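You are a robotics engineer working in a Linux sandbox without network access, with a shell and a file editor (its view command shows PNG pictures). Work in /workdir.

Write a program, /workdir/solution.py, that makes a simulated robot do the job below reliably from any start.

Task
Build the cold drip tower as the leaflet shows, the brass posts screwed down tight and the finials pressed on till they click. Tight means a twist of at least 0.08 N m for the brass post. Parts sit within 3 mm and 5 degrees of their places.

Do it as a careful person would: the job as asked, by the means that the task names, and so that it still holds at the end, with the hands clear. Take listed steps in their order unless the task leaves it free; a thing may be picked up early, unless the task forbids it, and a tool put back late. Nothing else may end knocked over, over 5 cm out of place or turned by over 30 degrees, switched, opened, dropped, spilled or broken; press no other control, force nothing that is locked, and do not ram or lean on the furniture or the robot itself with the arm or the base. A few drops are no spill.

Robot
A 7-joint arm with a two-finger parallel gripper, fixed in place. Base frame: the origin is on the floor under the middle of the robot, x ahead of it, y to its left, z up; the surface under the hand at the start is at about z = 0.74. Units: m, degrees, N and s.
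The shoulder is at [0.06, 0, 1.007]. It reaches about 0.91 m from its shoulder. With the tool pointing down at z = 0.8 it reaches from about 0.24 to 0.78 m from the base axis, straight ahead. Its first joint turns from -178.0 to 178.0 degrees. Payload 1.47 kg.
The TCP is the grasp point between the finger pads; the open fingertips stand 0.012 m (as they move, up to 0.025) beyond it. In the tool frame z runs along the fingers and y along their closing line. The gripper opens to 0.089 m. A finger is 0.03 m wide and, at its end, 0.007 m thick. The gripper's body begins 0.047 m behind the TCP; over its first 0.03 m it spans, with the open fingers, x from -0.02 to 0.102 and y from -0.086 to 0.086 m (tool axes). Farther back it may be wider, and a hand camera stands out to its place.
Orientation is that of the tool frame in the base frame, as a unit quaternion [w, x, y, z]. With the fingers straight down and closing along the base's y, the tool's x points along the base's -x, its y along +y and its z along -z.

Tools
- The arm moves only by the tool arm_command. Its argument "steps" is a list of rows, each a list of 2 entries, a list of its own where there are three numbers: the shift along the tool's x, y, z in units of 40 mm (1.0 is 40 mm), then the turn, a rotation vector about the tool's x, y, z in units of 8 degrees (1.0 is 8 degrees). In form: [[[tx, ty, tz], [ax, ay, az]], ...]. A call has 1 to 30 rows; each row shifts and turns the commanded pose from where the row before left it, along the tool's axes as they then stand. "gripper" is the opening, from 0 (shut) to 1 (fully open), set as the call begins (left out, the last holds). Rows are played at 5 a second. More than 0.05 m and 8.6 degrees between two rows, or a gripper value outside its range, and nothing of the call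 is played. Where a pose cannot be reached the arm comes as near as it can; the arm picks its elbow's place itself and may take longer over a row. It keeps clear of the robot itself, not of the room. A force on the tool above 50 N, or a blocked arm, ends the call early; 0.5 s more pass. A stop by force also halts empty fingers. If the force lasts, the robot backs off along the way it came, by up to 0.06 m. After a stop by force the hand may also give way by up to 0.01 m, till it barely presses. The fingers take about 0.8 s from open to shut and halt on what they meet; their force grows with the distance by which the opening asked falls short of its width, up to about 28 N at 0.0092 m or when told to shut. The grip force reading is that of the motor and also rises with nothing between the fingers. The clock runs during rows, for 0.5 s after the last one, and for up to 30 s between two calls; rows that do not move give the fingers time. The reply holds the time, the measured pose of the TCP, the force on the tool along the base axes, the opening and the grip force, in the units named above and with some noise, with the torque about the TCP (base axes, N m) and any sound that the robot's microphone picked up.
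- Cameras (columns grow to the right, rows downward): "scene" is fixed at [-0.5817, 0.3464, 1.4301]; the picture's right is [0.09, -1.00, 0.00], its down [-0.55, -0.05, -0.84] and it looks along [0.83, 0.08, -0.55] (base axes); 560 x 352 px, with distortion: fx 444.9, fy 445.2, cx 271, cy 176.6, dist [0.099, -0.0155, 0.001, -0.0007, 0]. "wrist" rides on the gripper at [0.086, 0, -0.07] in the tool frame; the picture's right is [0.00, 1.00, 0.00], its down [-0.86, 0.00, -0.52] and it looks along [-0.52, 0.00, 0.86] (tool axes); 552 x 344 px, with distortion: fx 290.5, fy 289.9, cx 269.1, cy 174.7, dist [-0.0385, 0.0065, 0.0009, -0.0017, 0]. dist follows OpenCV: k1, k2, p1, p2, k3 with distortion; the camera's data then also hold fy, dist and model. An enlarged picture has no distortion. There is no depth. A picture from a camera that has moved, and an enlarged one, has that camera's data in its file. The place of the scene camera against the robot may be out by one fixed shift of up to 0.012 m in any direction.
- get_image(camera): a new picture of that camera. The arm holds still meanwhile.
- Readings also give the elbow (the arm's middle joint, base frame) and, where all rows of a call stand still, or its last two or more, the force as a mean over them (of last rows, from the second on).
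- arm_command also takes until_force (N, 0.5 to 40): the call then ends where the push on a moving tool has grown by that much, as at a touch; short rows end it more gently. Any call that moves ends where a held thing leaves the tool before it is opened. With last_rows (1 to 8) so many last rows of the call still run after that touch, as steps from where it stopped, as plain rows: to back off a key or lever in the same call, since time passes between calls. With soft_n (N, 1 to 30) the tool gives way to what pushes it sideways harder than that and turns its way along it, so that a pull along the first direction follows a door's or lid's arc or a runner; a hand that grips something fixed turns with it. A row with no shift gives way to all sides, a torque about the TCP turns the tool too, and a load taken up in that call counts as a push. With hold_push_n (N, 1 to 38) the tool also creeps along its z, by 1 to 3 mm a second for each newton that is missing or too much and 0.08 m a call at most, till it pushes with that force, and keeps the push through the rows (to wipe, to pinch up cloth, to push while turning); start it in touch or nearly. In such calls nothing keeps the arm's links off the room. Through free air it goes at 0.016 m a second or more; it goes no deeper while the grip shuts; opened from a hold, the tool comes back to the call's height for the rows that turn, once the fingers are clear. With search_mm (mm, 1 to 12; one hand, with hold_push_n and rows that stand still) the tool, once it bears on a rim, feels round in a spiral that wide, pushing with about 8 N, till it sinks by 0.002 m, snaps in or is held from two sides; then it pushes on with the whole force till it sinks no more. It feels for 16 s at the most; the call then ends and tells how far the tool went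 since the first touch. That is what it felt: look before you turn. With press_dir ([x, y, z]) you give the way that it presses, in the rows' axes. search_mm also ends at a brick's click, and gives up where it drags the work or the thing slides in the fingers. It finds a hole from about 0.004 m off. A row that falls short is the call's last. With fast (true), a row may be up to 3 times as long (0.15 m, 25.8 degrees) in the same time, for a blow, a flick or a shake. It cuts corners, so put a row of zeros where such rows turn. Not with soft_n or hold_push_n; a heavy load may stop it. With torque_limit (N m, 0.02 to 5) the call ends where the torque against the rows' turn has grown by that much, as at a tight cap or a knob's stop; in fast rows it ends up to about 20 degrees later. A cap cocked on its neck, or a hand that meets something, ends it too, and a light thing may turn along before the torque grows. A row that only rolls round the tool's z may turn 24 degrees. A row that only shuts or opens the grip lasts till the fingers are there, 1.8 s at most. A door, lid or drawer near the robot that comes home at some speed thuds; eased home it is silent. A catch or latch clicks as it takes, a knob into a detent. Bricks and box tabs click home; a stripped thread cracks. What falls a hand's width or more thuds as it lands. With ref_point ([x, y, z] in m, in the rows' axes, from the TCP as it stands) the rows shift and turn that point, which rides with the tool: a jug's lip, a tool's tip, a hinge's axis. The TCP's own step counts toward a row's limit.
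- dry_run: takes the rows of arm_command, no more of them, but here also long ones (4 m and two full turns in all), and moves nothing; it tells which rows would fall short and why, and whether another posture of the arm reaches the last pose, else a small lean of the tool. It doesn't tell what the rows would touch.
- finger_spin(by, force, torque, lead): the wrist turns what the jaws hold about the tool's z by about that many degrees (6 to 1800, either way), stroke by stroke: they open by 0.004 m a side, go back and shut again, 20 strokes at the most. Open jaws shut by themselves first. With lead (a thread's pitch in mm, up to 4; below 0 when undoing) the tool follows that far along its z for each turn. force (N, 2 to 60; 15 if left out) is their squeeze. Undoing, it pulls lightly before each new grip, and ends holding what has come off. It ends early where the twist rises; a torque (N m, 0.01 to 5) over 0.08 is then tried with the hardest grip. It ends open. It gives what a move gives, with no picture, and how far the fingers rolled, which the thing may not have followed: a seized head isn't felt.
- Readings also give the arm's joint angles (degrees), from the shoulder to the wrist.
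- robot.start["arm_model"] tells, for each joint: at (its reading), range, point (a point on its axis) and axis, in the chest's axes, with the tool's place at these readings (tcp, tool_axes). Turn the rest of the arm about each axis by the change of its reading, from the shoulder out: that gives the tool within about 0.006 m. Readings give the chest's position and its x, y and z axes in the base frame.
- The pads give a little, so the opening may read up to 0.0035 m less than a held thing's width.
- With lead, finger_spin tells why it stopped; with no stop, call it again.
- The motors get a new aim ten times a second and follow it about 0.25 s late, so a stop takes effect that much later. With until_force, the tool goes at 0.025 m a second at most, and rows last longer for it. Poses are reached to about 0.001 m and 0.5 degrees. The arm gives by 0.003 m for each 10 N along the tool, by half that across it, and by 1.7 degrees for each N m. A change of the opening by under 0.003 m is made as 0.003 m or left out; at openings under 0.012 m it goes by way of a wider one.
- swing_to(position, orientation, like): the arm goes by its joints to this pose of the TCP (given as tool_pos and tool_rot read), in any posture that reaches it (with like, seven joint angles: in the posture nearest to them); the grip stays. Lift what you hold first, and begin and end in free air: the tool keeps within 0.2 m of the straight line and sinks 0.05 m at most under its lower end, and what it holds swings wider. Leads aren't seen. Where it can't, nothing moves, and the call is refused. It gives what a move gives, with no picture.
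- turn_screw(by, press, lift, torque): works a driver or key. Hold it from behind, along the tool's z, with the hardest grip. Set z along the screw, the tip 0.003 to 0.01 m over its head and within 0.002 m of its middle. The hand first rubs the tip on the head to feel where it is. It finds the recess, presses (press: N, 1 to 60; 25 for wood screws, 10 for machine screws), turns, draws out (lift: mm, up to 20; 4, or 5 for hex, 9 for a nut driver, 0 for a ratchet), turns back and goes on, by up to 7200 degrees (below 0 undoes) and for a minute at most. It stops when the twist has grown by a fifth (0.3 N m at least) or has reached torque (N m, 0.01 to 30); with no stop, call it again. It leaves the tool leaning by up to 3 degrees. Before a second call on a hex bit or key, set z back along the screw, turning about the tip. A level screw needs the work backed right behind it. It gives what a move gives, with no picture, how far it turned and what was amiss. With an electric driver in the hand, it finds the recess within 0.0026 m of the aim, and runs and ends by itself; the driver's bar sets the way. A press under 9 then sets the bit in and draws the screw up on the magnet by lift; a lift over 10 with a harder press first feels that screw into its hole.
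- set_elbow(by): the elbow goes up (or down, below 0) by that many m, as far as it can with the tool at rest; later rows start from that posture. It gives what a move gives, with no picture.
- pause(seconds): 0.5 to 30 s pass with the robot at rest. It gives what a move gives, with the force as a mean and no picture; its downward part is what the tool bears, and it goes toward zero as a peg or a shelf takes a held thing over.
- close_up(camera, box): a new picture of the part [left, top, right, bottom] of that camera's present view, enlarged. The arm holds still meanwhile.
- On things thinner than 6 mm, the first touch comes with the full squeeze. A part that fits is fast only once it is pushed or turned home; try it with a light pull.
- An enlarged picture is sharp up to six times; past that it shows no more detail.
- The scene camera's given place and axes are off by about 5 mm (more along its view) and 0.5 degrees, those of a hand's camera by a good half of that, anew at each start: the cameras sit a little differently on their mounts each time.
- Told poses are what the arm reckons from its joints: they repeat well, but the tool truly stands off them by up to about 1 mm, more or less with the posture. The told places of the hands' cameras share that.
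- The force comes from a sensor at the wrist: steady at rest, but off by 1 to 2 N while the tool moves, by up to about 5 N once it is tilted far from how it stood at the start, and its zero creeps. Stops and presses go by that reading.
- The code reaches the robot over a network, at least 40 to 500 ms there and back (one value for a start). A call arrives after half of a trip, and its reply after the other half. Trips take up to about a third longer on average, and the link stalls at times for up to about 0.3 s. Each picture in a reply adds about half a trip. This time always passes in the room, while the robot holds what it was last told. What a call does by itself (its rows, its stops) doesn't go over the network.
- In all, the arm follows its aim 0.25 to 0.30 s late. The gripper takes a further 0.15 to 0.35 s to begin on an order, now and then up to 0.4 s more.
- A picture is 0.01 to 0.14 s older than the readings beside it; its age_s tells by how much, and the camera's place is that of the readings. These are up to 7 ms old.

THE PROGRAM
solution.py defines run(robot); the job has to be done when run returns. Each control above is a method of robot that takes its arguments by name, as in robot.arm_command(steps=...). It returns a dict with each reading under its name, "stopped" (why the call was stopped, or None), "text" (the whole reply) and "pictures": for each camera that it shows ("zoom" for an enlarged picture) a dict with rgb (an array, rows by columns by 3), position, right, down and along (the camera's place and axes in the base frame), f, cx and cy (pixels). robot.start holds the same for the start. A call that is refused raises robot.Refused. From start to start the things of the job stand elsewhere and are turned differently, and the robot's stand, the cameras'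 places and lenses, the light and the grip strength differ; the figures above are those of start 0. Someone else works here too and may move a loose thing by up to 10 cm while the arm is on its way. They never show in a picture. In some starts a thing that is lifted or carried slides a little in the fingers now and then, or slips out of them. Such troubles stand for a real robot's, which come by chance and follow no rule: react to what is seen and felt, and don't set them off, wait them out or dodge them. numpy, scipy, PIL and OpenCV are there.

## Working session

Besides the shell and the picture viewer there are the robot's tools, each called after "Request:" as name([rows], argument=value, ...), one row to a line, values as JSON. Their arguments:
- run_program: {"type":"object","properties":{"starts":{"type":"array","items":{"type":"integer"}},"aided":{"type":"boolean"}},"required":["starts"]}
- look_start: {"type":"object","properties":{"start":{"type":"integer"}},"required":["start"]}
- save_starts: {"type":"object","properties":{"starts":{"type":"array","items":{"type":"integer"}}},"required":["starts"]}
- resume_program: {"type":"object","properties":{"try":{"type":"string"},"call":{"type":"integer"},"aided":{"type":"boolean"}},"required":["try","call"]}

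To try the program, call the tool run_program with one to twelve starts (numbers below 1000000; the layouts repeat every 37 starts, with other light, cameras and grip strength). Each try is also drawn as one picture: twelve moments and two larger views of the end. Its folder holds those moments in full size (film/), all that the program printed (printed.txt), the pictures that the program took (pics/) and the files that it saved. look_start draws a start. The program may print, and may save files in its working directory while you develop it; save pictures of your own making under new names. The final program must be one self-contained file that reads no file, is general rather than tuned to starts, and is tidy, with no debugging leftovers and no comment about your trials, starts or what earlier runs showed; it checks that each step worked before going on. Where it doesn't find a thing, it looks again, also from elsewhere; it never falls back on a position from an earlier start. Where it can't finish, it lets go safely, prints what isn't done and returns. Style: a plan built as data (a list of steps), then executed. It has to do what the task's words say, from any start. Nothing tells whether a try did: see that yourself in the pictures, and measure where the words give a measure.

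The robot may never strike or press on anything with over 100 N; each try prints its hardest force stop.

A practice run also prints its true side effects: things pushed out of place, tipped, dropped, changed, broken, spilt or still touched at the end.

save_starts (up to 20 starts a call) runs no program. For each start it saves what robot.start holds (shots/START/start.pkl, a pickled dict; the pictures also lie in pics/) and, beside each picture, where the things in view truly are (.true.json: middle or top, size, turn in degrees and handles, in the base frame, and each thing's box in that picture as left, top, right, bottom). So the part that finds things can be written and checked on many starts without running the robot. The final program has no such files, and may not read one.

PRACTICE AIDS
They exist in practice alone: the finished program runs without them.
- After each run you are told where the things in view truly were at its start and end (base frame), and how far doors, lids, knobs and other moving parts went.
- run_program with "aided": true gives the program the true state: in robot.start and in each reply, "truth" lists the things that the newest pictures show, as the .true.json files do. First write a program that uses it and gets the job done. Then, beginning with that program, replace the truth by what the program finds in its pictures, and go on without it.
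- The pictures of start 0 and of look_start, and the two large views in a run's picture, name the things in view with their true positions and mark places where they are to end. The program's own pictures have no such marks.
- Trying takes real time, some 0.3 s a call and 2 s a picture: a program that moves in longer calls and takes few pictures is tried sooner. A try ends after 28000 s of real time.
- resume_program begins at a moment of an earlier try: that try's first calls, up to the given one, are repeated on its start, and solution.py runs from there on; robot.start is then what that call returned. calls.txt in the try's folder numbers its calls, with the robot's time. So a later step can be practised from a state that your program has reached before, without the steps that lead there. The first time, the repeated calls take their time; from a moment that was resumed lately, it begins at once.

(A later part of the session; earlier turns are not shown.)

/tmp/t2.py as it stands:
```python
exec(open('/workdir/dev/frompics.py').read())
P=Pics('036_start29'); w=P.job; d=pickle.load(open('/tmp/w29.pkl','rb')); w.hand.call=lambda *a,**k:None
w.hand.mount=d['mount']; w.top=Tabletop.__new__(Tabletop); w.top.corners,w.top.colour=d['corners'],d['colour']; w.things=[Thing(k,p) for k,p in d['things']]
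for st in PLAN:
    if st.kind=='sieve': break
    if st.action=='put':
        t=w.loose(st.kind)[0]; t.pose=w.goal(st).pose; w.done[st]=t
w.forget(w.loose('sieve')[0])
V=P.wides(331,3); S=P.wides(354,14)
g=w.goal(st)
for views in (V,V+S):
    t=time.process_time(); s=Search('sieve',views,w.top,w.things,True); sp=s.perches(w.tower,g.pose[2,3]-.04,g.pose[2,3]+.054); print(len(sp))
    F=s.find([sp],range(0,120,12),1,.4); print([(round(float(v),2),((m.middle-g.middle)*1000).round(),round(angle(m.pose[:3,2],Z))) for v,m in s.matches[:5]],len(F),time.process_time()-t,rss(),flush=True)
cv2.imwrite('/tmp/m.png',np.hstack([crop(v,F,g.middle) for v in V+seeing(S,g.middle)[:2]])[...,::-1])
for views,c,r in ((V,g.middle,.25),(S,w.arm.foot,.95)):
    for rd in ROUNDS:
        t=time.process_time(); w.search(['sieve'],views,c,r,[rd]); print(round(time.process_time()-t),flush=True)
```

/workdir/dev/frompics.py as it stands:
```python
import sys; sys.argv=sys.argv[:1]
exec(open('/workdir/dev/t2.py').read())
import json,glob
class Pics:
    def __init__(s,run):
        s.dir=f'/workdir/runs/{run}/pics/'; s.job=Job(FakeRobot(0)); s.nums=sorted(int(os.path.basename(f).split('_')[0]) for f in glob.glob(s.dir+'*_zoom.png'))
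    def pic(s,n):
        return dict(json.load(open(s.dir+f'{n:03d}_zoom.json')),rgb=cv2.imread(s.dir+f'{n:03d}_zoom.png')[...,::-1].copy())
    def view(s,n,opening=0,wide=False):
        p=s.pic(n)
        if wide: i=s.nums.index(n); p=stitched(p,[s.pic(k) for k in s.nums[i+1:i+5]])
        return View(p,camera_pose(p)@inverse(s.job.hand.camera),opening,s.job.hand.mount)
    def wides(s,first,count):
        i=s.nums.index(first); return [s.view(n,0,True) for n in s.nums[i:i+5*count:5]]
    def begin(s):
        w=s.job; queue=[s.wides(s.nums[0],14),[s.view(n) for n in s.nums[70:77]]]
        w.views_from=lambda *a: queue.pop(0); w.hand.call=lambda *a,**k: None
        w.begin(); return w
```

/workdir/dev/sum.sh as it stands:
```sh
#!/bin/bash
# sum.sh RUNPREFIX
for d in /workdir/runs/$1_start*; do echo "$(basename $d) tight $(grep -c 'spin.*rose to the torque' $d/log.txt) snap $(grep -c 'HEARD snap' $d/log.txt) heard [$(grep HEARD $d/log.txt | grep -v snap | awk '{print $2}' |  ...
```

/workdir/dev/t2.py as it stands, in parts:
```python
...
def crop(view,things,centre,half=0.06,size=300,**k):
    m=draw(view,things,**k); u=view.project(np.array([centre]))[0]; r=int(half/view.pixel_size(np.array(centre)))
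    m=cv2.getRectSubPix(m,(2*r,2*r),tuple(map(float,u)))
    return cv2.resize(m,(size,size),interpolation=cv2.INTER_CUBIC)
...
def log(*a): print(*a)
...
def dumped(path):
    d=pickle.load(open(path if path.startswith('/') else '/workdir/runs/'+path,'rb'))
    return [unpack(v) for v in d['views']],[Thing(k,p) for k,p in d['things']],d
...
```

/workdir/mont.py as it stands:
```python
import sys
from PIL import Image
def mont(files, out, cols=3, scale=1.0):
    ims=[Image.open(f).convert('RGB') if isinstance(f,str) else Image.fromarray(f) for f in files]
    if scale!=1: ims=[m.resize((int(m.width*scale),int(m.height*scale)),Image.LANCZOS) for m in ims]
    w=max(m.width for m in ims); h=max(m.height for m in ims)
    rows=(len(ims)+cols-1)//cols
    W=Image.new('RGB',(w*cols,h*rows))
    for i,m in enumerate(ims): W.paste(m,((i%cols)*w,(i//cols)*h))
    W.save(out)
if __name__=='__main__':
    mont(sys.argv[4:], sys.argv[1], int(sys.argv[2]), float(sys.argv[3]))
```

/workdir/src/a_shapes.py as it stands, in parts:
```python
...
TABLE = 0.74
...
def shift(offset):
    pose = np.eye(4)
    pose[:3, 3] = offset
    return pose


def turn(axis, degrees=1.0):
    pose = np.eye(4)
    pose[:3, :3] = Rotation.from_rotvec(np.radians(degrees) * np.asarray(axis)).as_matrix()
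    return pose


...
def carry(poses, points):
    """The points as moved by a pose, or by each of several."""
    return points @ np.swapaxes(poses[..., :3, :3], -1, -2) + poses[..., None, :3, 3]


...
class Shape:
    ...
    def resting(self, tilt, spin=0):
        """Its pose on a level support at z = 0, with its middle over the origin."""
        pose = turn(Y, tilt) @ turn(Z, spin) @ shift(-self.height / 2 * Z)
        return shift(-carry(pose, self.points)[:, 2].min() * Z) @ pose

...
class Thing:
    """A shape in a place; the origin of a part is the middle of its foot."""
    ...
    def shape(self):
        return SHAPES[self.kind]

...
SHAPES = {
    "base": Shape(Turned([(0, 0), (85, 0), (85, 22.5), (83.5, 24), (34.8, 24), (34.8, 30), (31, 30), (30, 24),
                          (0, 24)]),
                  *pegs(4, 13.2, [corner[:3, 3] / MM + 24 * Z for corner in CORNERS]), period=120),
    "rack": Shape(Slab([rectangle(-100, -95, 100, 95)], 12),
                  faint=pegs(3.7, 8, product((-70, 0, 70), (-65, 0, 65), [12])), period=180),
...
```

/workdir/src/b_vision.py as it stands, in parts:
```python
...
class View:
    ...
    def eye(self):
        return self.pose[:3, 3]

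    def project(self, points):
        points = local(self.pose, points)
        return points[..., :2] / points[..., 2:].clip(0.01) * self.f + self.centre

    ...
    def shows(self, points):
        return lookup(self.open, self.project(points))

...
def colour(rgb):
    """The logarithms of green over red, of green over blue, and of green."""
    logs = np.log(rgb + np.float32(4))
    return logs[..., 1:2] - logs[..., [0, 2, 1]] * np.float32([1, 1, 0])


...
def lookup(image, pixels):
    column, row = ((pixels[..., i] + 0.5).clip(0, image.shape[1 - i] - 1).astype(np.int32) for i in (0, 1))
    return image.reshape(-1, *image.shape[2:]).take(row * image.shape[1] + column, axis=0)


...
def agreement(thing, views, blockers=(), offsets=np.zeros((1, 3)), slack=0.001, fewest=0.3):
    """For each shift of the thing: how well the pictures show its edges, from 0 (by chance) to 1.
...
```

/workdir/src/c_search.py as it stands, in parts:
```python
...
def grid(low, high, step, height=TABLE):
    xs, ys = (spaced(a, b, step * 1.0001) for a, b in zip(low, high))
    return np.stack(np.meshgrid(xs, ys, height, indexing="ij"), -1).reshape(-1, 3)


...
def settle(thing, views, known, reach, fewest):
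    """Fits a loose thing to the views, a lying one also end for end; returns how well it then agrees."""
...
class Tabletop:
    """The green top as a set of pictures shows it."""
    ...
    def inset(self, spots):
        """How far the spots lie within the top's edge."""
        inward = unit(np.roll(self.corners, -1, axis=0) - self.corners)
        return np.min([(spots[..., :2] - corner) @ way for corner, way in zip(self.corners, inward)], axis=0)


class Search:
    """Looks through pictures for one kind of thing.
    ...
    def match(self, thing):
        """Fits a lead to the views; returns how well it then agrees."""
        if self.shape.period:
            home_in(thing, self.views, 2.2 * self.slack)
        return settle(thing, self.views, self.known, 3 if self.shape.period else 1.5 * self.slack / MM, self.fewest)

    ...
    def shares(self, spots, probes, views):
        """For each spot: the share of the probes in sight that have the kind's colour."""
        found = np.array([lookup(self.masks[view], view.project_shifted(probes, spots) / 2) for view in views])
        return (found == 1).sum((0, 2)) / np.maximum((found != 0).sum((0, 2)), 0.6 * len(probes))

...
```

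Request:
run_program(starts=[95,96,97,98,99,100], aided=true)

```text
start 95: the program ran to its end; ended at 1703 s after 795 calls; force stops 0; side effects: none; picture: runs/039_start95/film.png
truly, at the start (base frame, m): black post middle [0.579, 0.364, 0.816], turned -91.0 degrees; black post middle [0.578, 0.294, 0.816], turned -91.0 degrees; black post middle [0.577, 0.224, 0.816], turned -91.0 degrees; walnut yoke middle [0.539, -0.195, 0.746], turned -70.0 degrees; maple yoke middle [0.52, -0.393, 0.746], turned 105.0 degrees; amber flask middle [0.336, -0.376, 0.776], turned -141.0 degrees; brew cylinder middle [0.391, -0.157, 0.774], turned 53.0 degrees; steel sieve middle [0.315, -0.271, 0.761], turned -7.0 degrees; china spreader middle [0.395, -0.252, 0.748], turned -132.0 degrees; drip valve middle [0.599, 0.034, 0.764], turned 76.0 degrees; water cylinder middle [0.359, 0.475, 0.774], turned -159.0 degrees; walnut lid middle [0.301, 0.37, 0.754], turned 5.0 degrees; brass post middle [0.514, 0.365, 0.807], turned -91.0 degrees; brass finial middle [0.589, 0.467, 0.75], turned 50.0 degrees; brass post middle [0.513, 0.295, 0.807], turned -91.0 degrees; brass finial middle [0.393, 0.294, 0.75], turned -74.0 degrees
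truly, at the end (base frame, m): black post middle [0.43, -0.044, 0.928], turned -137.0 degrees; black post middle [0.43, 0.064, 0.928], turned -110.0 degrees; black post middle [0.522, 0.011, 0.928], turned -112.0 degrees; walnut yoke middle [0.477, 0.011, 0.858], turned -90.0 degrees; maple yoke middle [0.453, -0.003, 0.975], turned 150.0 degrees; amber flask middle [0.46, 0.011, 0.8], turned -92.0 degrees; brew cylinder middle [0.461, 0.011, 0.884], turned 112.0 degrees; steel sieve middle [0.461, 0.011, 0.906], turned 6.0 degrees; china spreader middle [0.461, 0.011, 0.928], turned -92.0 degrees; drip valve middle [0.461, 0.01, 0.976], turned 31.0 degrees; water cylinder middle [0.461, 0.01, 1.024], turned 162.0 degrees; walnut lid middle [0.461, 0.011, 1.066], turned -54.0 degrees; brass post middle [0.522, 0.01, 0.82], turned -99.0 degrees; brass finial middle [0.522, 0.011, 0.996], turned -45.0 degrees; brass post middle [0.429, -0.044, 0.82], turned -125.0 degrees; brass finial middle [0.43, 0.064, 0.996], turned 65.0 degrees
Trying to put the brass post at corner 1: the brass post slipped out of the fingers.
Trying to put the flask: toppled.
Trying to put the brew cylinder: toppled.
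Trying to put the sieve: toppled.
Trying to put the water cylinder: toppled.
The tower is built.

start 96: the program ran to its end; ended at 2321 s after 1406 calls; force stops 0; side effects: tower tank on the floor; picture: runs/039_start96/film.png
truly, at the start (base frame, m): black post middle [0.561, 0.28, 0.816], turned -96.0 degrees; black post middle [0.553, 0.21, 0.816], turned -96.0 degrees; black post middle [0.545, 0.14, 0.816], turned -96.0 degrees; walnut yoke middle [0.562, -0.289, 0.746], turned 111.0 degrees; maple yoke middle [0.592, -0.486, 0.746], turned 129.0 degrees; amber flask middle [0.307, -0.17, 0.776], turned 16.0 degrees; brew cylinder middle [0.389, -0.584, 0.774], turned 35.0 degrees; steel sieve middle [0.414, -0.441, 0.761], turned 4.0 degrees; china spreader middle [0.339, -0.355, 0.748], turned -167.0 degrees; drip valve middle [0.412, 0.044, 0.764], turned -42.0 degrees; water cylinder middle [0.408, 0.405, 0.774], turned -118.0 degrees; walnut lid middle [0.307, 0.316, 0.754], turned 171.0 degrees; brass post middle [0.496, 0.287, 0.807], turned -96.0 degrees; brass finial middle [0.345, 0.239, 0.75], turned -25.0 degrees; brass post middle [0.488, 0.217, 0.807], turned -96.0 degrees; brass finial middle [0.626, 0.161, 0.75], turned -121.0 degrees
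truly, at the end (base frame, m): black post middle [0.429, -0.143, 0.928], turned -151.0 degrees; black post middle [0.429, -0.036, 0.928], turned -132.0 degrees; black post middle [0.522, -0.09, 0.928], turned -118.0 degrees; walnut yoke middle [0.452, -0.103, 0.858], turned 150.0 degrees; maple yoke middle [0.452, -0.103, 0.975], turned 150.0 degrees; amber flask middle [0.459, -0.09, 0.8], turned 35.0 degrees; brew cylinder middle [0.46, -0.088, 0.884], turned 90.0 degrees; steel sieve middle [0.461, -0.089, 0.906], turned 41.0 degrees; china spreader middle [0.46, -0.089, 0.928], turned -126.0 degrees; drip valve middle [0.459, -0.089, 0.976], turned -42.0 degrees; water cylinder middle [0.179, -0.296, 0.029], turned 22.0 degrees; walnut lid middle [0.307, 0.316, 0.754], turned 171.0 degrees; brass post middle [0.429, -0.036, 0.82], turned -137.0 degrees; brass finial middle [0.429, -0.036, 0.996], turned 26.0 degrees; brass post middle [0.429, -0.143, 0.82], turned 139.0 degrees; brass finial middle [0.522, -0.09, 0.996], turned -74.0 degrees
Trying to put the brass post at corner 1: the brass post slipped out of the fingers.
Trying to put the brass post at corner 3: the brass post isn't seen in its place.
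Trying to put the water cylinder: the water cylinder slipped out of the fingers.
Trying to put the water cylinder: no water cylinder is found.
Trying to put the water cylinder: no water cylinder is found.
Trying to put the water cylinder: no water cylinder is found.
Trying to put the water cylinder: no water cylinder is found.
Trying to put the water cylinder: no water cylinder is found.
Not done: put the water cylinder; put the lid.

start 97: the program ran to its end; ended at 1680 s after 775 calls; force stops 0; side effects: none; picture: runs/039_start97/film.png
truly, at the start (base frame, m): black post middle [0.546, 0.399, 0.816], turned -79.0 degrees; black post middle [0.559, 0.33, 0.816], turned -79.0 degrees; black post middle [0.572, 0.261, 0.816], turned -79.0 degrees; walnut yoke middle [0.539, -0.155, 0.746], turned -88.0 degrees; maple yoke middle [0.525, -0.336, 0.746], turned -8.0 degrees; amber flask middle [0.267, 0.143, 0.776], turned -149.0 degrees; brew cylinder middle [0.392, -0.19, 0.774], turned -1.0 degrees; steel sieve middle [0.245, -0.197, 0.761], turned 36.0 degrees; china spreader middle [0.301, -0.118, 0.748], turned -90.0 degrees; drip valve middle [0.354, 0.498, 0.764], turned 132.0 degrees; water cylinder middle [0.325, 0.332, 0.774], turned -161.0 degrees; brass post middle [0.483, 0.387, 0.807], turned -79.0 degrees; brass finial middle [0.522, 0.518, 0.75], turned -160.0 degrees; brass post middle [0.496, 0.318, 0.807], turned -79.0 degrees; brass finial middle [0.416, 0.501, 0.75], turned -38.0 degrees; brass post middle [0.509, 0.249, 0.807], turned -79.0 degrees
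truly, at the end (base frame, m): black post middle [0.38, 0.007, 0.928], turned -116.0 degrees; black post middle [0.38, 0.114, 0.928], turned -92.0 degrees; black post middle [0.473, 0.061, 0.928], turned -101.0 degrees; walnut yoke middle [0.403, 0.073, 0.858], turned 30.0 degrees; maple yoke middle [0.403, 0.074, 0.975], turned 30.0 degrees; amber flask middle [0.41, 0.06, 0.8], turned 177.0 degrees; brew cylinder middle [0.411, 0.058, 0.884], turned 30.0 degrees; steel sieve middle [0.411, 0.059, 0.906], turned 29.0 degrees; china spreader middle [0.41, 0.06, 0.928], turned -59.0 degrees; drip valve middle [0.41, 0.06, 0.976], turned 93.0 degrees; water cylinder middle [0.411, 0.06, 1.024], turned -173.0 degrees; walnut lid middle [0.411, 0.06, 1.066], turned 176.0 degrees; brass post middle [0.472, 0.06, 0.82], turned -104.0 degrees; brass finial middle [0.38, 0.114, 0.996], turned 105.0 degrees; brass post middle [0.379, 0.006, 0.82], turned -95.0 degrees; brass finial middle [0.38, 0.007, 0.996], turned -84.0 degrees
Trying to put the flask: toppled.
Trying to put the brew cylinder: toppled.
Trying to put the sieve: toppled.
Trying to put the water cylinder: toppled.
Trying to put the lid: the fingers didn't close on the lid as meant.
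The tower is built.

start 98: the program ran to its end; ended at 2101 s after 903 calls; force stops 0; side effects: none; picture: runs/039_start98/film.png
truly, at the start (base frame, m): black post middle [0.276, 0.601, 0.816], turned -45.0 degrees; black post middle [0.325, 0.552, 0.816], turned -45.0 degrees; black post middle [0.375, 0.502, 0.816], turned -45.0 degrees; walnut yoke middle [0.657, 0.217, 0.746], turned 135.0 degrees; maple yoke middle [0.772, -0.105, 0.746], turned -160.0 degrees; amber flask middle [0.511, 0.087, 0.776], turned 131.0 degrees; brew cylinder middle [0.707, 0.064, 0.774], turned -166.0 degrees; steel sieve middle [0.57, -0.011, 0.761], turned 64.0 degrees; china spreader middle [0.404, 0.088, 0.748], turned 134.0 degrees; drip valve middle [0.443, 0.455, 0.764], turned 16.0 degrees; water cylinder middle [0.346, 0.165, 0.774], turned 89.0 degrees; walnut lid middle [0.101, 0.418, 0.754], turned 23.0 degrees; brass post middle [0.23, 0.555, 0.807], turned -45.0 degrees; brass finial middle [0.109, 0.549, 0.75], turned -161.0 degrees; brass post middle [0.279, 0.506, 0.807], turned -45.0 degrees; brass finial middle [0.399, 0.59, 0.75], turned 116.0 degrees
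truly, at the end (base frame, m): black post middle [0.4, 0.277, 0.928], turned -93.0 degrees; black post middle [0.504, 0.306, 0.928], turned -69.0 degrees; black post middle [0.477, 0.202, 0.928], turned -78.0 degrees; walnut yoke middle [0.444, 0.267, 0.858], turned 75.0 degrees; maple yoke middle [0.465, 0.246, 0.975], turned -165.0 degrees; amber flask middle [0.46, 0.261, 0.8], turned 164.0 degrees; brew cylinder middle [0.46, 0.263, 0.884], turned -139.0 degrees; steel sieve middle [0.46, 0.262, 0.906], turned 97.0 degrees; china spreader middle [0.459, 0.261, 0.928], turned 170.0 degrees; drip valve middle [0.461, 0.261, 0.976], turned -8.0 degrees; water cylinder middle [0.461, 0.262, 1.024], turned 132.0 degrees; walnut lid middle [0.461, 0.263, 1.066], turned -31.0 degrees; brass post middle [0.477, 0.202, 0.82], turned -82.0 degrees; brass finial middle [0.4, 0.277, 0.996], turned 150.0 degrees; brass post middle [0.504, 0.306, 0.82], turned -74.0 degrees; brass finial middle [0.477, 0.202, 0.996], turned -40.0 degrees
Trying to put the brew cylinder: the fingers didn't close on the brew cylinder as meant.
Trying to put the black post at corner 1: the black post slipped out of the fingers.
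Trying to put the finial at corner 1: the finial slipped out of the fingers.
Trying to put the valve: the valve slipped out of the fingers.
The tower is built.

start 99: the program ran to its end; ended at 3282 s after 996 calls; force stops 0; side effects: tower brew broken; picture: runs/039_start99/film.png
truly, at the start (base frame, m): black post middle [0.205, 0.742, 0.816], turned -45.0 degrees; black post middle [0.255, 0.693, 0.816], turned -45.0 degrees; black post middle [0.304, 0.643, 0.816], turned -45.0 degrees; walnut yoke middle [0.642, 0.363, 0.746], turned 43.0 degrees; maple yoke middle [0.666, 0.043, 0.746], turned -76.0 degrees; amber flask middle [0.479, 0.239, 0.776], turned 101.0 degrees; brew cylinder middle [0.337, 0.228, 0.774], turned 147.0 degrees; steel sieve middle [0.573, 0.166, 0.761], turned 142.0 degrees; china spreader middle [0.439, 0.144, 0.748], turned -157.0 degrees; drip valve middle [0.12, 0.476, 0.764], turned 116.0 degrees; water cylinder middle [0.078, 0.796, 0.774], turned -75.0 degrees; walnut lid middle [0.064, 0.543, 0.754], turned -127.0 degrees; brass post middle [0.159, 0.696, 0.807], turned -45.0 degrees; brass finial middle [0.303, 0.575, 0.75], turned 126.0 degrees; brass post middle [0.209, 0.647, 0.807], turned -45.0 degrees; brass finial middle [0.272, 0.297, 0.75], turned -140.0 degrees
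truly, at the end (base frame, m): black post middle [0.205, 0.742, 0.816], turned -45.0 degrees; black post middle [0.255, 0.693, 0.816], turned -45.0 degrees; black post middle [0.304, 0.643, 0.816], turned -45.0 degrees; walnut yoke middle [0.375, 0.407, 0.858], turned 75.0 degrees; maple yoke middle [0.666, 0.043, 0.746], turned -76.0 degrees; amber flask middle [0.388, 0.403, 0.8], turned -140.0 degrees; brew cylinder middle [-10.745, -3.329, -59.982], turned -148.0 degrees; steel sieve middle [0.573, 0.166, 0.761], turned 142.0 degrees; china spreader middle [0.439, 0.144, 0.748], turned -157.0 degrees; drip valve middle [0.12, 0.476, 0.764], turned 116.0 degrees; water cylinder middle [0.499, 0.05, 0.774], turned -3.0 degrees; walnut lid middle [0.064, 0.543, 0.754], turned -127.0 degrees; brass post middle [0.405, 0.343, 0.82], turned 166.0 degrees; brass post middle [0.329, 0.42, 0.82], turned -63.0 degrees; brass finial middle [0.272, 0.297, 0.75], turned -140.0 degrees; brass post middle [0.433, 0.447, 0.82], turned -56.0 degrees
Trying to put the flask: toppled.
Trying to put the brew cylinder: toppled.
Trying to put the brew cylinder: there was no room to take the brew cylinder to its place.
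Trying to put the brew cylinder: the brew cylinder isn't seen where it was.
Trying to put the brew cylinder: no brew cylinder is found.
Trying to put the brew cylinder: no brew cylinder is found.
Trying to put the brew cylinder: no brew cylinder is found.
Not done: put the brew cylinder; put the sieve; put the spreader; put the black post at corner 1; put the black post at corner 2; put the black post at corner 3; put the maple yoke; put the finial at corner 1; press the finial at corner 1; put the finial at corner 2; press the finial at corner 2; put the finial at corner 3; press the finial at corner 3; put the valve; put the water cylinder; put the lid.

start 100: the program ran to its end; ended at 2686 s after 1451 calls; force stops 0; side effects: tower tank on the floor; picture: runs/039_start100/film.png
truly, at the start (base frame, m): black post middle [0.251, 0.587, 0.816], turned -34.0 degrees; black post middle [0.309, 0.548, 0.816], turned -34.0 degrees; black post middle [0.368, 0.51, 0.816], turned -34.0 degrees; walnut yoke middle [0.613, 0.219, 0.746], turned 77.0 degrees; maple yoke middle [0.742, 0.098, 0.746], turned 35.0 degrees; amber flask middle [0.649, -0.021, 0.776], turned -43.0 degrees; brew cylinder middle [0.306, 0.195, 0.774], turned -128.0 degrees; steel sieve middle [0.707, -0.079, 0.761], turned -1.0 degrees; china spreader middle [0.549, 0.06, 0.748], turned -151.0 degrees; drip valve middle [0.244, 0.247, 0.764], turned 71.0 degrees; water cylinder middle [0.013, 0.509, 0.774], turned 111.0 degrees; walnut lid middle [0.169, 0.74, 0.754], turned 0.0 degrees; brass post middle [0.215, 0.533, 0.807], turned -34.0 degrees; brass finial middle [0.316, 0.678, 0.75], turned -93.0 degrees; brass post middle [0.273, 0.494, 0.807], turned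 -34.0 degrees; brass finial middle [0.265, 0.723, 0.75], turned 130.0 degrees
truly, at the end (base frame, m): black post middle [0.365, 0.313, 0.928], turned -61.0 degrees; black post middle [0.44, 0.237, 0.928], turned -61.0 degrees; black post middle [0.468, 0.341, 0.928], turned -60.0 degrees; walnut yoke middle [0.41, 0.301, 0.858], turned 75.0 degrees; maple yoke middle [0.436, 0.308, 0.975], turned -45.0 degrees; amber flask middle [0.424, 0.297, 0.8], turned 4.0 degrees; brew cylinder middle [0.425, 0.297, 0.884], turned -82.0 degrees; steel sieve middle [0.425, 0.297, 0.906], turned 55.0 degrees; china spreader middle [0.424, 0.297, 0.928], turned -122.0 degrees; drip valve middle [0.424, 0.297, 0.976], turned 44.0 degrees; walnut lid middle [0.169, 0.74, 0.754], turned 0.0 degrees; brass post middle [0.44, 0.237, 0.82], turned -67.0 degrees; brass finial middle [0.365, 0.313, 0.996], turned 147.0 degrees; brass post middle [0.365, 0.313, 0.82], turned -49.0 degrees; brass finial middle [0.468, 0.341, 0.996], turned -69.0 degrees; brass post middle [0.468, 0.341, 0.82], turned -50.0 degrees
Trying to put the brew cylinder: the brew cylinder slipped out of the fingers.
Trying to put the sieve: the sieve slipped out of the fingers.
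Trying to put the spreader: the spreader slipped out of the fingers.
Trying to put the finial at corner 1: the finial slipped out of the fingers.
Trying to put the water cylinder: the water cylinder slipped out of the fingers.
Trying to put the water cylinder: no water cylinder is found.
Trying to put the water cylinder: no water cylinder is found.
Trying to put the water cylinder: no water cylinder is found.
Trying to put the water cylinder: no water cylinder is found.
Trying to put the water cylinder: no water cylinder is found.
Not done: put the water cylinder; put the lid.
```

```bash
cd /workdir; dev/sum.sh 039; for r in 96 100; do echo == $r; sed -n '/DROP water/,$p' runs/039_start$r/log.txt | grep -v "^ search\|confirm\|built" | head -8 | cut -c1-150; done; echo == 99; sed -n '/TOPPLE brew/,$p' runs/039_start99/log.txt | grep -v "built\|slide miss" | head -70 | cut -c1-170
```

```text
039_start100 tight 3 snap 3 heard [ 3 thud ] lost 5 searched 0 pushed 0 parks 0 END ['put the water cylinder'] real 2652 cpu 604 rss 347
039_start95 tight 3 snap 3 heard [] lost 1 searched 2 pushed 0 parks 1 END [] real 1685 cpu 249 rss 341
039_start96 tight 3 snap 3 heard [ 2 thud ] lost 2 searched 1 pushed 0 parks 0 END ['put the water cylinder'] real 2354 cpu 510 rss 340
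039_start97 tight 3 snap 3 heard [] lost 0 searched 1 pushed 0 parks 0 END [] real 1620 cpu 250 rss 336
039_start98 tight 3 snap 3 heard [ 1 thud ] lost 3 searched 1 pushed 0 parks 2 END [] real 2222 cpu 526 rss 345
039_start99 tight 3 snap 0 heard [ 1 crash ] lost 0 searched 0 pushed 0 parks 1 END ['put the brew cylinder'] real 3870 cpu 1854 rss 341
== 96
DROP water cylinder [-10.85  -1.33   0.  ] calls 613
   HEARD thud arm_command
   HEARD thud arm_command
   LOST water cylinder [ 0.45 -0.09  1.1 ] foot 0.327 inset 0.204 from tower 0.011 opening 0.0
TROUBLE the water cylinder slipped out of the fingers
STEP put the water cylinder t 1421.9 real 1372 calls 617
   tower 0.87 0.87 [-0.04  0.28  0.  ] [-0.    0.   -0.16]
   sighting water cylinder 0.07 [ 0.31  0.27 -0.76] 0.3
== 100
DROP water cylinder [ 4.34 -7.07  0.  ] calls 667
   HEARD thud arm_command
   HEARD thud arm_command
   LOST water cylinder [0.43 0.29 1.1 ] foot 0.327 inset 0.219 from tower 0.008 opening 0.0
TROUBLE the water cylinder slipped out of the fingers
STEP put the water cylinder t 1644.1 real 1618 calls 671
   tower 0.85 0.85 [ 0.04 -0.08  0.  ] [ 0.   -0.    0.01]
   sighting water cylinder 0.2 [-0.11  0.53 -0.98] 0.4
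== 99
TOPPLE brew cylinder [517.39  54.11 767.38] calls 324
TROUBLE toppled
STEP put the brew cylinder t 866.8 real 778 calls 324
   confirm maple yoke 0.88 [-0.05  0.12 -0.  ]
   confirm spreader 0.97 [-0.1   0.15 -0.  ]
   confirm sieve 0.88 [ 0.07  0.08 -0.  ]
   confirm finial 0.78 [ 0.04 -0.04  0.02]
 search brew cylinder 0.7 0 1 [0.22, 0.21]
 search brew cylinder 0.7 1 1 [0.35, 0.24, 0.24, 0.23, 0.23, 0.22]
 search brew cylinder 0.55 0 1 [0.22, 0.21]
 search brew cylinder 0.55 1 1 [0.35, 0.24, 0.24, 0.23, 0.23, 0.22]
 search brew cylinder 0.5 1 1 [0.35, 0.24, 0.24, 0.23, 0.23, 0.22]
 search brew cylinder 0.5 2 1 [0.3, 0.27, 0.26, 0.25, 0.25, 0.25]
 search brew cylinder 0.45 0 1 [0.22, 0.21]
   tower 0.78 0.79 [ 0.33  0.14 -0.  ] [-0.   -0.   -0.08]
   confirm rack 0.94 [-0.37  0.1  -0.  ]
   confirm maple yoke 0.85 [ 0.01  0.42 -0.  ]
   confirm spreader 0.93 [-0.39 -0.29 -0.  ]
   confirm cup 0.89 [ 0.   -0.03 -0.  ]
   confirm lid 0.86 [ 0.59  0.09 -0.  ]
   confirm sieve 0.77 [-0.12  0.24 -0.  ]
   confirm black post 0.84 [-0.11  0.04 -0.  ]
   confirm black post 0.83 [ 0.1  -0.01 -0.  ]
   confirm black post 0.85 [-0.   -0.07  0.  ]
   confirm valve 0.86 [ 0.53  0.28 -0.  ]
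   confirm finial 0.69 [-0.24 -0.07  0.23]
   confirm finial 0.74 [-0.27  0.25 -0.  ]
   confirm water cylinder 0.75 [-0.02  0.44 -0.  ]
   confirm finial 0.71 [-0.21 -0.27  0.5 ]
 search brew cylinder 0.7 0 1 [0.24, 0.22, 0.14, 0.14, 0.12, 0.12]
 search brew cylinder 0.55 0 1 [0.24, 0.22, 0.14, 0.14, 0.12, 0.12]
 search brew cylinder 0.55 1 1 [0.28, 0.27, 0.26, 0.26, 0.25, 0.23]
 search brew cylinder 0.5 1 1 [0.28, 0.27, 0.26, 0.26, 0.25, 0.23]
 search brew cylinder 0.5 2 0 [0.51, 0.5, 0.48, 0.48, 0.48, 0.4]
   confirm water cylinder 0.8 [-0.39 -0.6   0.  ]
      truth-est v/031_pick_watercylinder [ 1.47 -1.19 -0.  ] tilt 0 0.0
   gripped 0.056 0.058 [-0.3, -0.3, 0.6]
   carry 3 17.06
   in hand 0.17 [  3.77   0.57 -10.02] [-0.  10.3  0. ]
      truth-est v/032_hand_watercylinder [-4.06 -1.17 27.73] tilt 14 10.3
   HEARD crash arm_command
TROUBLE there was no room to take the brew cylinder to its place
STEP put the brew cylinder t 1496.5 real 1617 calls 493
  way 3.86 to parking tilts [44, 45] 0.054
   confirm brew cylinder -0.12 [-0.8  -0.34  0.36]
      truth-est v/033_pick_brewcylinder [-10821.86  -4126.51 -60773.49] tilt 20 172.3
TROUBLE the brew cylinder isn't seen where it was
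STEP put the brew cylinder t 1521.8 real 1648 calls 501
   confirm rack 0.94 [ 0.53 -0.55 -0.  ]
   confirm lid 0.94 [-0.58 -0.75 -0.  ]
   confirm black post 0.84 [ 0.59 -1.08 -0.  ]
   confirm black post 0.94 [ 0.61 -1.12 -0.  ]
   confirm finial 0.76 [ 0.15 -1.    0.06]
 search brew cylinder 0.7 0 1 [0.28, 0.26, 0.25, 0.24, 0.18, 0.13]
 search brew cylinder 0.7 1 1 [0.42, 0.4, 0.39, 0.38, 0.38, 0.37]
 search brew cylinder 0.55 0 1 [0.28, 0.26, 0.25, 0.24, 0.18, 0.13]
 search brew cylinder 0.55 1 1 [0.42, 0.4, 0.39, 0.38, 0.38, 0.37]
 search brew cylinder 0.5 1 1 [0.42, 0.4, 0.39, 0.38, 0.38, 0.37]
 search brew cylinder 0.5 2 1 [0.38, 0.37, 0.35, 0.35, 0.34, 0.33]
 search brew cylinder 0.45 0 1 [0.28, 0.26, 0.25, 0.24, 0.18, 0.13]
   tower 0.78 0.78 [ 0.23  0.07 -0.  ] [-0.   -0.    0.08]
   confirm rack 0.94 [-0.56  0.37 -0.  ]
   confirm maple yoke 0.85 [-0.26 -0.02 -0.  ]
   confirm spreader 0.94 [-0.14 -0.11 -0.  ]
   confirm cup 0.89 [-0.01  0.13 -0.  ]
   confirm lid 0.88 [ 0.13  0.69 -0.  ]
   confirm sieve 0.79 [-0.32  0.18 -0.  ]
   confirm black post 0.85 [-0.77  0.63 -0.  ]
   confirm black post 0.85 [-0.91  0.96  0.  ]
   confirm black post 0.83 [-0.16  0.21  0.  ]
```

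```bash
cd /workdir && grep -B8 -A3 "didn't close" runs/039_start97/log.txt runs/039_start98/log.txt | cut -c1-170 | sed 's/runs.039_//'; grep -B14 -A25 "brass post isn't seen in" runs/039_start96/log.txt | grep -v confirm | cut -c1-170; grep -B8 -A3 "met something" runs/038_start93/log.txt | cut -c1-170
```

```text
start97/log.txt-   centred [0.72 0.3  1.16] [1.4, -3.2, -0.7]
start97/log.txt-   sighting water cylinder 0.74 [ 0.36 -0.25  0.75] 0.2
start97/log.txt-      truth-est v/089_check_watercylinder [ 0.62  0.08 -0.75] tilt 0 0.2
start97/log.txt-STEP put the lid t 1564.7 real 1517 calls 707
start97/log.txt-  way 0.5 to goal tilts [0, 0] 0.02
start97/log.txt-   confirm lid 0.92 [0.22 0.04 0.  ]
start97/log.txt-      truth-est v/090_pick_lid [-0.35 -0.17 -0.5 ] tilt 0 0.0
start97/log.txt-   gripped 0.0 0.02 [-0.1, -0.7, 0.9]
start97/log.txt:TROUBLE the fingers didn't close on the lid as meant
start97/log.txt-STEP put the lid t 1583.8 real 1527 calls 716
start97/log.txt-   tower 0.65 0.66 [0.7 0.2 0. ] [0.   0.   0.16]
start97/log.txt-   confirm cup 0.93 [ 0.04  0.21 -0.  ]
--
start98/log.txt-   centred [-0.26  0.06 -0.06] [-0.1, 0.5, -0.2]
start98/log.txt-   sighting walnut yoke 0.82 [ 0.25 -0.15 -0.49] 0.2
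start98/log.txt-      truth-est v/026_check_walnutyoke [-14.54   3.94   0.49] tilt 0 0.2
start98/log.txt-STEP put the brew cylinder t 693.1 real 684 calls 261
start98/log.txt-  way 0.13 to goal tilts [0, 0] 0.054
start98/log.txt-   confirm brew cylinder 0.79 [-0.7   0.94  0.  ]
start98/log.txt-      truth-est v/027_pick_brewcylinder [ 0.77 -0.64 -0.5 ] tilt 0 0.0
start98/log.txt-   gripped 0.0 0.054 [0.0, 0.5, -0.3]
start98/log.txt:TROUBLE the fingers didn't close on the brew cylinder as meant
start98/log.txt-STEP put the brew cylinder t 713.7 real 694 calls 271
start98/log.txt-   tower 0.7 0.7 [ 0.36 -0.43  0.  ] [0.   0.   0.28]
start98/log.txt-   confirm maple yoke 0.88 [-0.01  0.35  0.  ]
   sighting brass post 0.72 [0.17 0.27 0.57] 0.1
      truth-est v/013_check_brasspost [ 0.02 -0.28 -0.07] tilt 0 0.1
STEP put the brass post at corner 3 t 562.7 real 609 calls 246
  way 9.68 to goal tilts [17, 75] 0.018000000000000002
      truth-est v/014_pick_brasspost [1.71 0.43 9.14] tilt 105 91.4
   gripped 0.0175 0.018000000000000002 [1.6, 0.4, 2.5]
   carry 3 20.37
   in hand 0.59 [ 0.09 -0.02 -0.03] [0.1 0.2 0.2]
      truth-est v/015_hand_brasspost [-0.66 -9.05  0.23] tilt 15 0.5
   seat [0.88 0.82 0.72] [ 0.6  -0.27  0.  ]
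   touch -0.7 [-0.13 -0.27 -0.67] [2.0, -0.2, -0.7] stopped in row 9: the force on the tool changed by as much as was asked; the commanded pose now lies on the row's line
   sighting brass post 0.21 [-1.06 -0.45  6.79] 0.9
      truth-est v/017_check_brasspost [ -0.69 107.56   0.5 ] tilt 0 0.0
TROUBLE the brass post isn't seen in its place
STEP put the brass post at corner 3 t 603.0 real 647 calls 264
   tower 0.85 0.85 [-0.07  0.01  0.  ] [ 0.   -0.   -0.02]
   built brass post [0.69]
   built brass post [0.63]
 search brass post 0.7 0 1 []
 search brass post 0.7 1 0 [0.84, 0.83, 0.8, 0.78, 0.69, 0.65]
  way 12.28 to goal tilts [0, 90] 0.018000000000000002
      truth-est v/018_pick_brasspost [-0.05 -0.36 -0.02] tilt 90 90.2
   gripped 0.0175 0.018000000000000002 [1.2, 0.4, 0.4]
   carry 3 7.34
   in hand 0.8 [ 0.28  0.04 -0.02] [0.  0.2 0.1]
      truth-est v/019_hand_brasspost [-0.62  0.88  0.44] tilt 0 0.3
   seat [0.97 0.71 0.57] [ 0.27 -0.09  0.  ]
   touch 4.1 [-0.1  -0.47  4.1 ] [2.7, -1.0, -1.1] stopped in row 8: the force on the tool changed by as much as was asked; the commanded pose now lies on the row's line,
   touch 0.1 [ 0.8  -0.31  0.08] [-0.5, -0.9, 0.7] stopped in row 13: the force on the tool changed by as much as was asked; the commanded pose now lies on the row's line
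   centred [-0.2  -0.11  0.58] [0.7, -1.2, 1.8]
   sighting walnut yoke 0.8 [-0.25  0.18  0.22] 0.5
      truth-est v/027_check_walnutyoke [ -7.49 -14.02  -0.22] tilt 0 0.5
STEP put the brew cylinder t 1090.6 real 1136 calls 330
  way 0.31 to goal tilts [0, 0] 0.054
   confirm brew cylinder 0.77 [0.66 1.63 0.  ]
      truth-est v/028_pick_brewcylinder [ 0.53  0.2  -0.5 ] tilt 0 0.0
TROUBLE the fingers met something on their way
STEP put the brew cylinder t 1107.1 real 1145 calls 336
   tower 0.73 0.73 [0.58 0.79 0.  ] [0.   0.   0.25]
   confirm spreader 0.97 [-0.04 -0.2  -0.  ]
```

```bash
cd /workdir && ls runs/039_start9[579]/again*.pkl | tr '\n' ' '; grep -h -A12 TOPPLE runs/039_start9[579]/log.txt | grep "TOPPLE\|search" | cut -c1-120; cat > /tmp/p5.py <<'E'
import sys; A=sys.argv[1:]; sys.argv=sys.argv[:1]
exec(open('/workdir/dev/t2.py').read())
import glob,re
np.set_printoptions(precision=2)
def cases():
    for r in (95,97,99):
        ag=sorted(int(re.findall(r'again(\d+)',f)[0]) for f in glob.glob(f'/workdir/runs/039_start{r}/again*.pkl'))
        for l in open(f'/workdir/runs/039_start{r}/log.txt'):
            if m:=re.match(r'TOPPLE (.*) \[(.*)\] calls (\d+)',l):
                c=np.array(m[2].split(),float)/1000; nx=[a for a in ag if a>int(m[3])]
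                yield f'039_start{r}/again{nx[0]}.pkl',m[1],c
                if r==99 and m[1][0]=='b': yield f'039_start{r}/again{nx[1]}.pkl',m[1],c
def truepose(kind,c,V,K):
    best=[]; tilt=min(SHAPES[kind].stable_tilts,key=lambda t:abs(t-90)); off=grid([-0.03]*2,[0.03]*2,0.003,0)
    for yaw in range(0,360,6):
        t=Thing(kind,shift(np.r_[c[:2],TABLE])@turn(Z,yaw)@SHAPES[kind].resting(tilt))
        v=agreement(t,V,K,off,slack=0.002); t.pose=shift(off[v.argmax()])@t.pose
        best.append((v.max(),yaw,t))
    t=max(best,key=lambda b:b[0])[2]
    v=settle(t,V,K,4,1.2)
    return t,v
if __name__=='__main__':
  ims=[]
  for p,kind,c in cases():
    V,K,d=dumped(p); K=[t for t in K if t.kind!=kind]
    t,v=truepose(kind,c,V,K)
    top=Tabletop.__new__(Tabletop); top.corners,top.colour=d['corners'],d['colour']
    s=Search(kind,V,top,K,True)
    print(p,kind,round(v,2),(t.middle-c)*1000,'share',s.shares(np.zeros((1,3)),carry(t.pose,t.shape.core),s.views),round(s.share,2),'mid',s.shares(np.zeros((1,3)),t.middle+0.004*np.eye(3),s.views),'rough',agreement(t,s.views,(),slack=s.slack,fewest=s.fewest),s.shares(np.zeros((1,3)),carry(t.pose,t.shape.filling),s.views),'inset',top.inset(t.middle).round(2))
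    pts=carry(t.pose,t.shape.filling)
    print('     ',*[np.median(colour(lookup(w.soft,w.project(pts)/2))-top.colour,0) for w in s.views if w.shows(pts).all()])
    if kind[0]=='b': ims+=([crop(w,[],t.middle,0.07,260) for w in V if w.shows(pts).mean()>0.3]+[np.zeros((260,260,3),np.uint8)]*3)[:3]
  cv2.imwrite('/tmp/m.png',np.vstack([np.hstack(ims[i:i+6]) for i in (0,6)])[...,::-1])
E
python3 /tmp/p5.py
```

```text
runs/039_start95/again175.pkl runs/039_start95/again304.pkl runs/039_start95/again391.pkl runs/039_start95/again451.pkl runs/039_start95/again745.pkl runs/039_start97/again271.pkl runs/039_start97/again352.pkl runs/039_start97/again418.pkl runs/039_start97/again685.pkl runs/039_start97/again741.pkl runs/039_start99/again266.pkl runs/039_start99/again349.pkl runs/039_start99/again472.pkl runs/039_start99/again530.pkl runs/039_start99/again656.pkl runs/039_start99/again702.pkl runs/039_start99/again826.pkl runs/039_start99/again872.pkl runs/039_start99/again996.pkl TOPPLE flask [ 314.03 -505.87  768.  ] calls 281
 search flask 0.7 0 1 [0.17, 0.16]
 search flask 0.7 1 0 [0.93, 0.93, 0.93, 0.93, 0.92, 0.92]
TOPPLE brew cylinder [ 333.75 -386.83  767.38] calls 366
 search brew cylinder 0.7 0 1 [0.26, 0.26, 0.16]
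 search brew cylinder 0.7 1 1 [0.59, 0.59, 0.49, 0.31, 0.28, 0.28]
 search brew cylinder 0.55 0 1 [0.26, 0.26, 0.16]
 search brew cylinder 0.55 1 0 [0.59, 0.59, 0.49, 0.31, 0.28, 0.28]
TOPPLE sieve [ 491.53 -188.41  764.75] calls 429
TOPPLE water cylinder [ 353.47 -366.98  769.  ] calls 720
 search water cylinder 0.7 0 1 [0.15, 0.04]
 search water cylinder 0.7 1 0 [0.8, 0.8, 0.79, 0.61, 0.59, 0.52]
TOPPLE flask [255.   436.98 768.  ] calls 248
 search flask 0.7 0 1 [0.33, 0.24, 0.2]
 search flask 0.7 1 0 [0.93, 0.92, 0.92, 0.92, 0.87, 0.47]
TOPPLE brew cylinder [ 315.   -396.35  767.38] calls 330
 search brew cylinder 0.7 0 1 [0.21]
 search brew cylinder 0.7 1 1 [0.55, 0.42, 0.38, 0.26, 0.21, 0.21]
 search brew cylinder 0.55 0 1 [0.21]
 search brew cylinder 0.55 1 0 [0.55, 0.42, 0.38, 0.26, 0.21, 0.21]
TOPPLE sieve [255.   436.98 764.75] calls 396
 search sieve 0.7 0 1 [0.31, 0.18, 0.13, 0.1]
 search sieve 0.7 1 0 [0.7, 0.69, 0.5, 0.36, 0.35, 0.34]
TOPPLE water cylinder [255.   456.83 769.  ] calls 663
 search water cylinder 0.7 0 1 [0.15, 0.11, 0.1, 0.09, 0.03]
 search water cylinder 0.7 1 0 [0.77, 0.75, 0.58, 0.33, 0.28, 0.27]
TOPPLE flask [517.39  54.11 768.  ] calls 243
 search flask 0.7 0 1 [0.3, 0.3, 0.28]
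 search flask 0.7 1 0 [0.93, 0.93, 0.93, 0.93, 0.93, 0.93]
TOPPLE brew cylinder [517.39  54.11 767.38] calls 324
 search brew cylinder 0.7 0 1 [0.22, 0.21]
 search brew cylinder 0.7 1 1 [0.35, 0.24, 0.24, 0.23, 0.23, 0.22]
 search brew cylinder 0.55 0 1 [0.22, 0.21]
 search brew cylinder 0.55 1 1 [0.35, 0.24, 0.24, 0.23, 0.23, 0.22]
 search brew cylinder 0.5 1 1 [0.35, 0.24, 0.24, 0.23, 0.23, 0.22]
 search brew cylinder 0.5 2 1 [0.3, 0.27, 0.26, 0.25, 0.25, 0.25]
039_start95/again304.pkl flask 0.92 [ 2.72 -3.26  0.15] share [0.94] 0.29 mid [1.] rough [0.85] [0.91] inset 0.07
      [-0.5   0.4  -0.43] [-0.5   0.38 -0.3 ]
039_start95/again391.pkl brew cylinder 0.58 [ 4.27 -1.35 -0.22] share [0.92] 0.38 mid [1.] rough [0.49] [0.79] inset 0.09
      [-0.06 -0.08 -0.07] [-0.06 -0.08  0.01]
039_start95/again451.pkl sieve 0.72 [-2.85  3.39 -1.36] share [0.94] 0.29 mid [1.] rough [0.52] [0.98] inset 0.24
      [-0.14 -0.07 -0.27] [-0.13 -0.1  -0.04] [-0.12 -0.13  0.21]
039_start95/again745.pkl water cylinder 0.79 [-2.14  1.85 -0.18] share [0.91] 0.24 mid [1.] rough [0.71] [0.9] inset 0.11
      [ 0.06 -0.26 -0.33] [ 0.05 -0.26 -0.24]
039_start97/again271.pkl flask 0.92 [ 1.41  2.89 -0.06] share [1.] 0.29 mid [1.] rough [0.85] [0.98] inset 0.07
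      [-0.51  0.39 -0.49] [-0.51  0.38 -0.49]
039_start97/again352.pkl brew cylinder 0.54 [-3.92  0.86 -0.72] share [0.7] 0.38 mid [1.] rough [0.39] [0.72] inset 0.13
      [-0.06 -0.06 -0.18] [-0.05 -0.09 -0.04]
039_start97/again418.pkl sieve 0.69 [ 2.63 -7.83 -2.74] share [0.98] 0.29 mid [1.] rough [0.56] [0.99] inset 0.07
      [-0.17 -0.08 -0.08] [-0.18 -0.07 -0.27] [-0.2  -0.03 -0.14]
039_start97/again685.pkl water cylinder 0.77 [-1.45  3.08  0.03] share [0.82] 0.24 mid [1.] rough [0.63] [0.81] inset 0.07
      [ 0.03 -0.23 -0.28] [ 0.04 -0.25 -0.38]
039_start99/again266.pkl flask 0.93 [ 6.03  1.3  -1.91] share [0.94] 0.29 mid [0.67] rough [0.86] [0.9] inset 0.07
      [-0.46  0.41 -0.38] [-0.44  0.38 -0.25] [-0.44  0.37 -0.31]
039_start99/again349.pkl brew cylinder 0.51 [ 2.66 -2.05 -0.33] share [0.8] 0.38 mid [1.] rough [0.35] [0.84] inset 0.07
      [-0.05 -0.08 -0.05] [-0.06 -0.09  0.1 ] [-0.06 -0.06 -0.02]
039_start99/again472.pkl brew cylinder 0.5 [ 2.92 -2.68 -0.45] share [0.82] 0.38 mid [0.83] rough [0.38] [0.87] inset 0.06
      [-0.03 -0.05  0.05] [-0.04 -0.06 -0.04] [-0.05 -0.06  0.05] [-0.06 -0.07  0.14] [-0.05 -0.06  0.06] [-0.03 -0.06  0.01]
```

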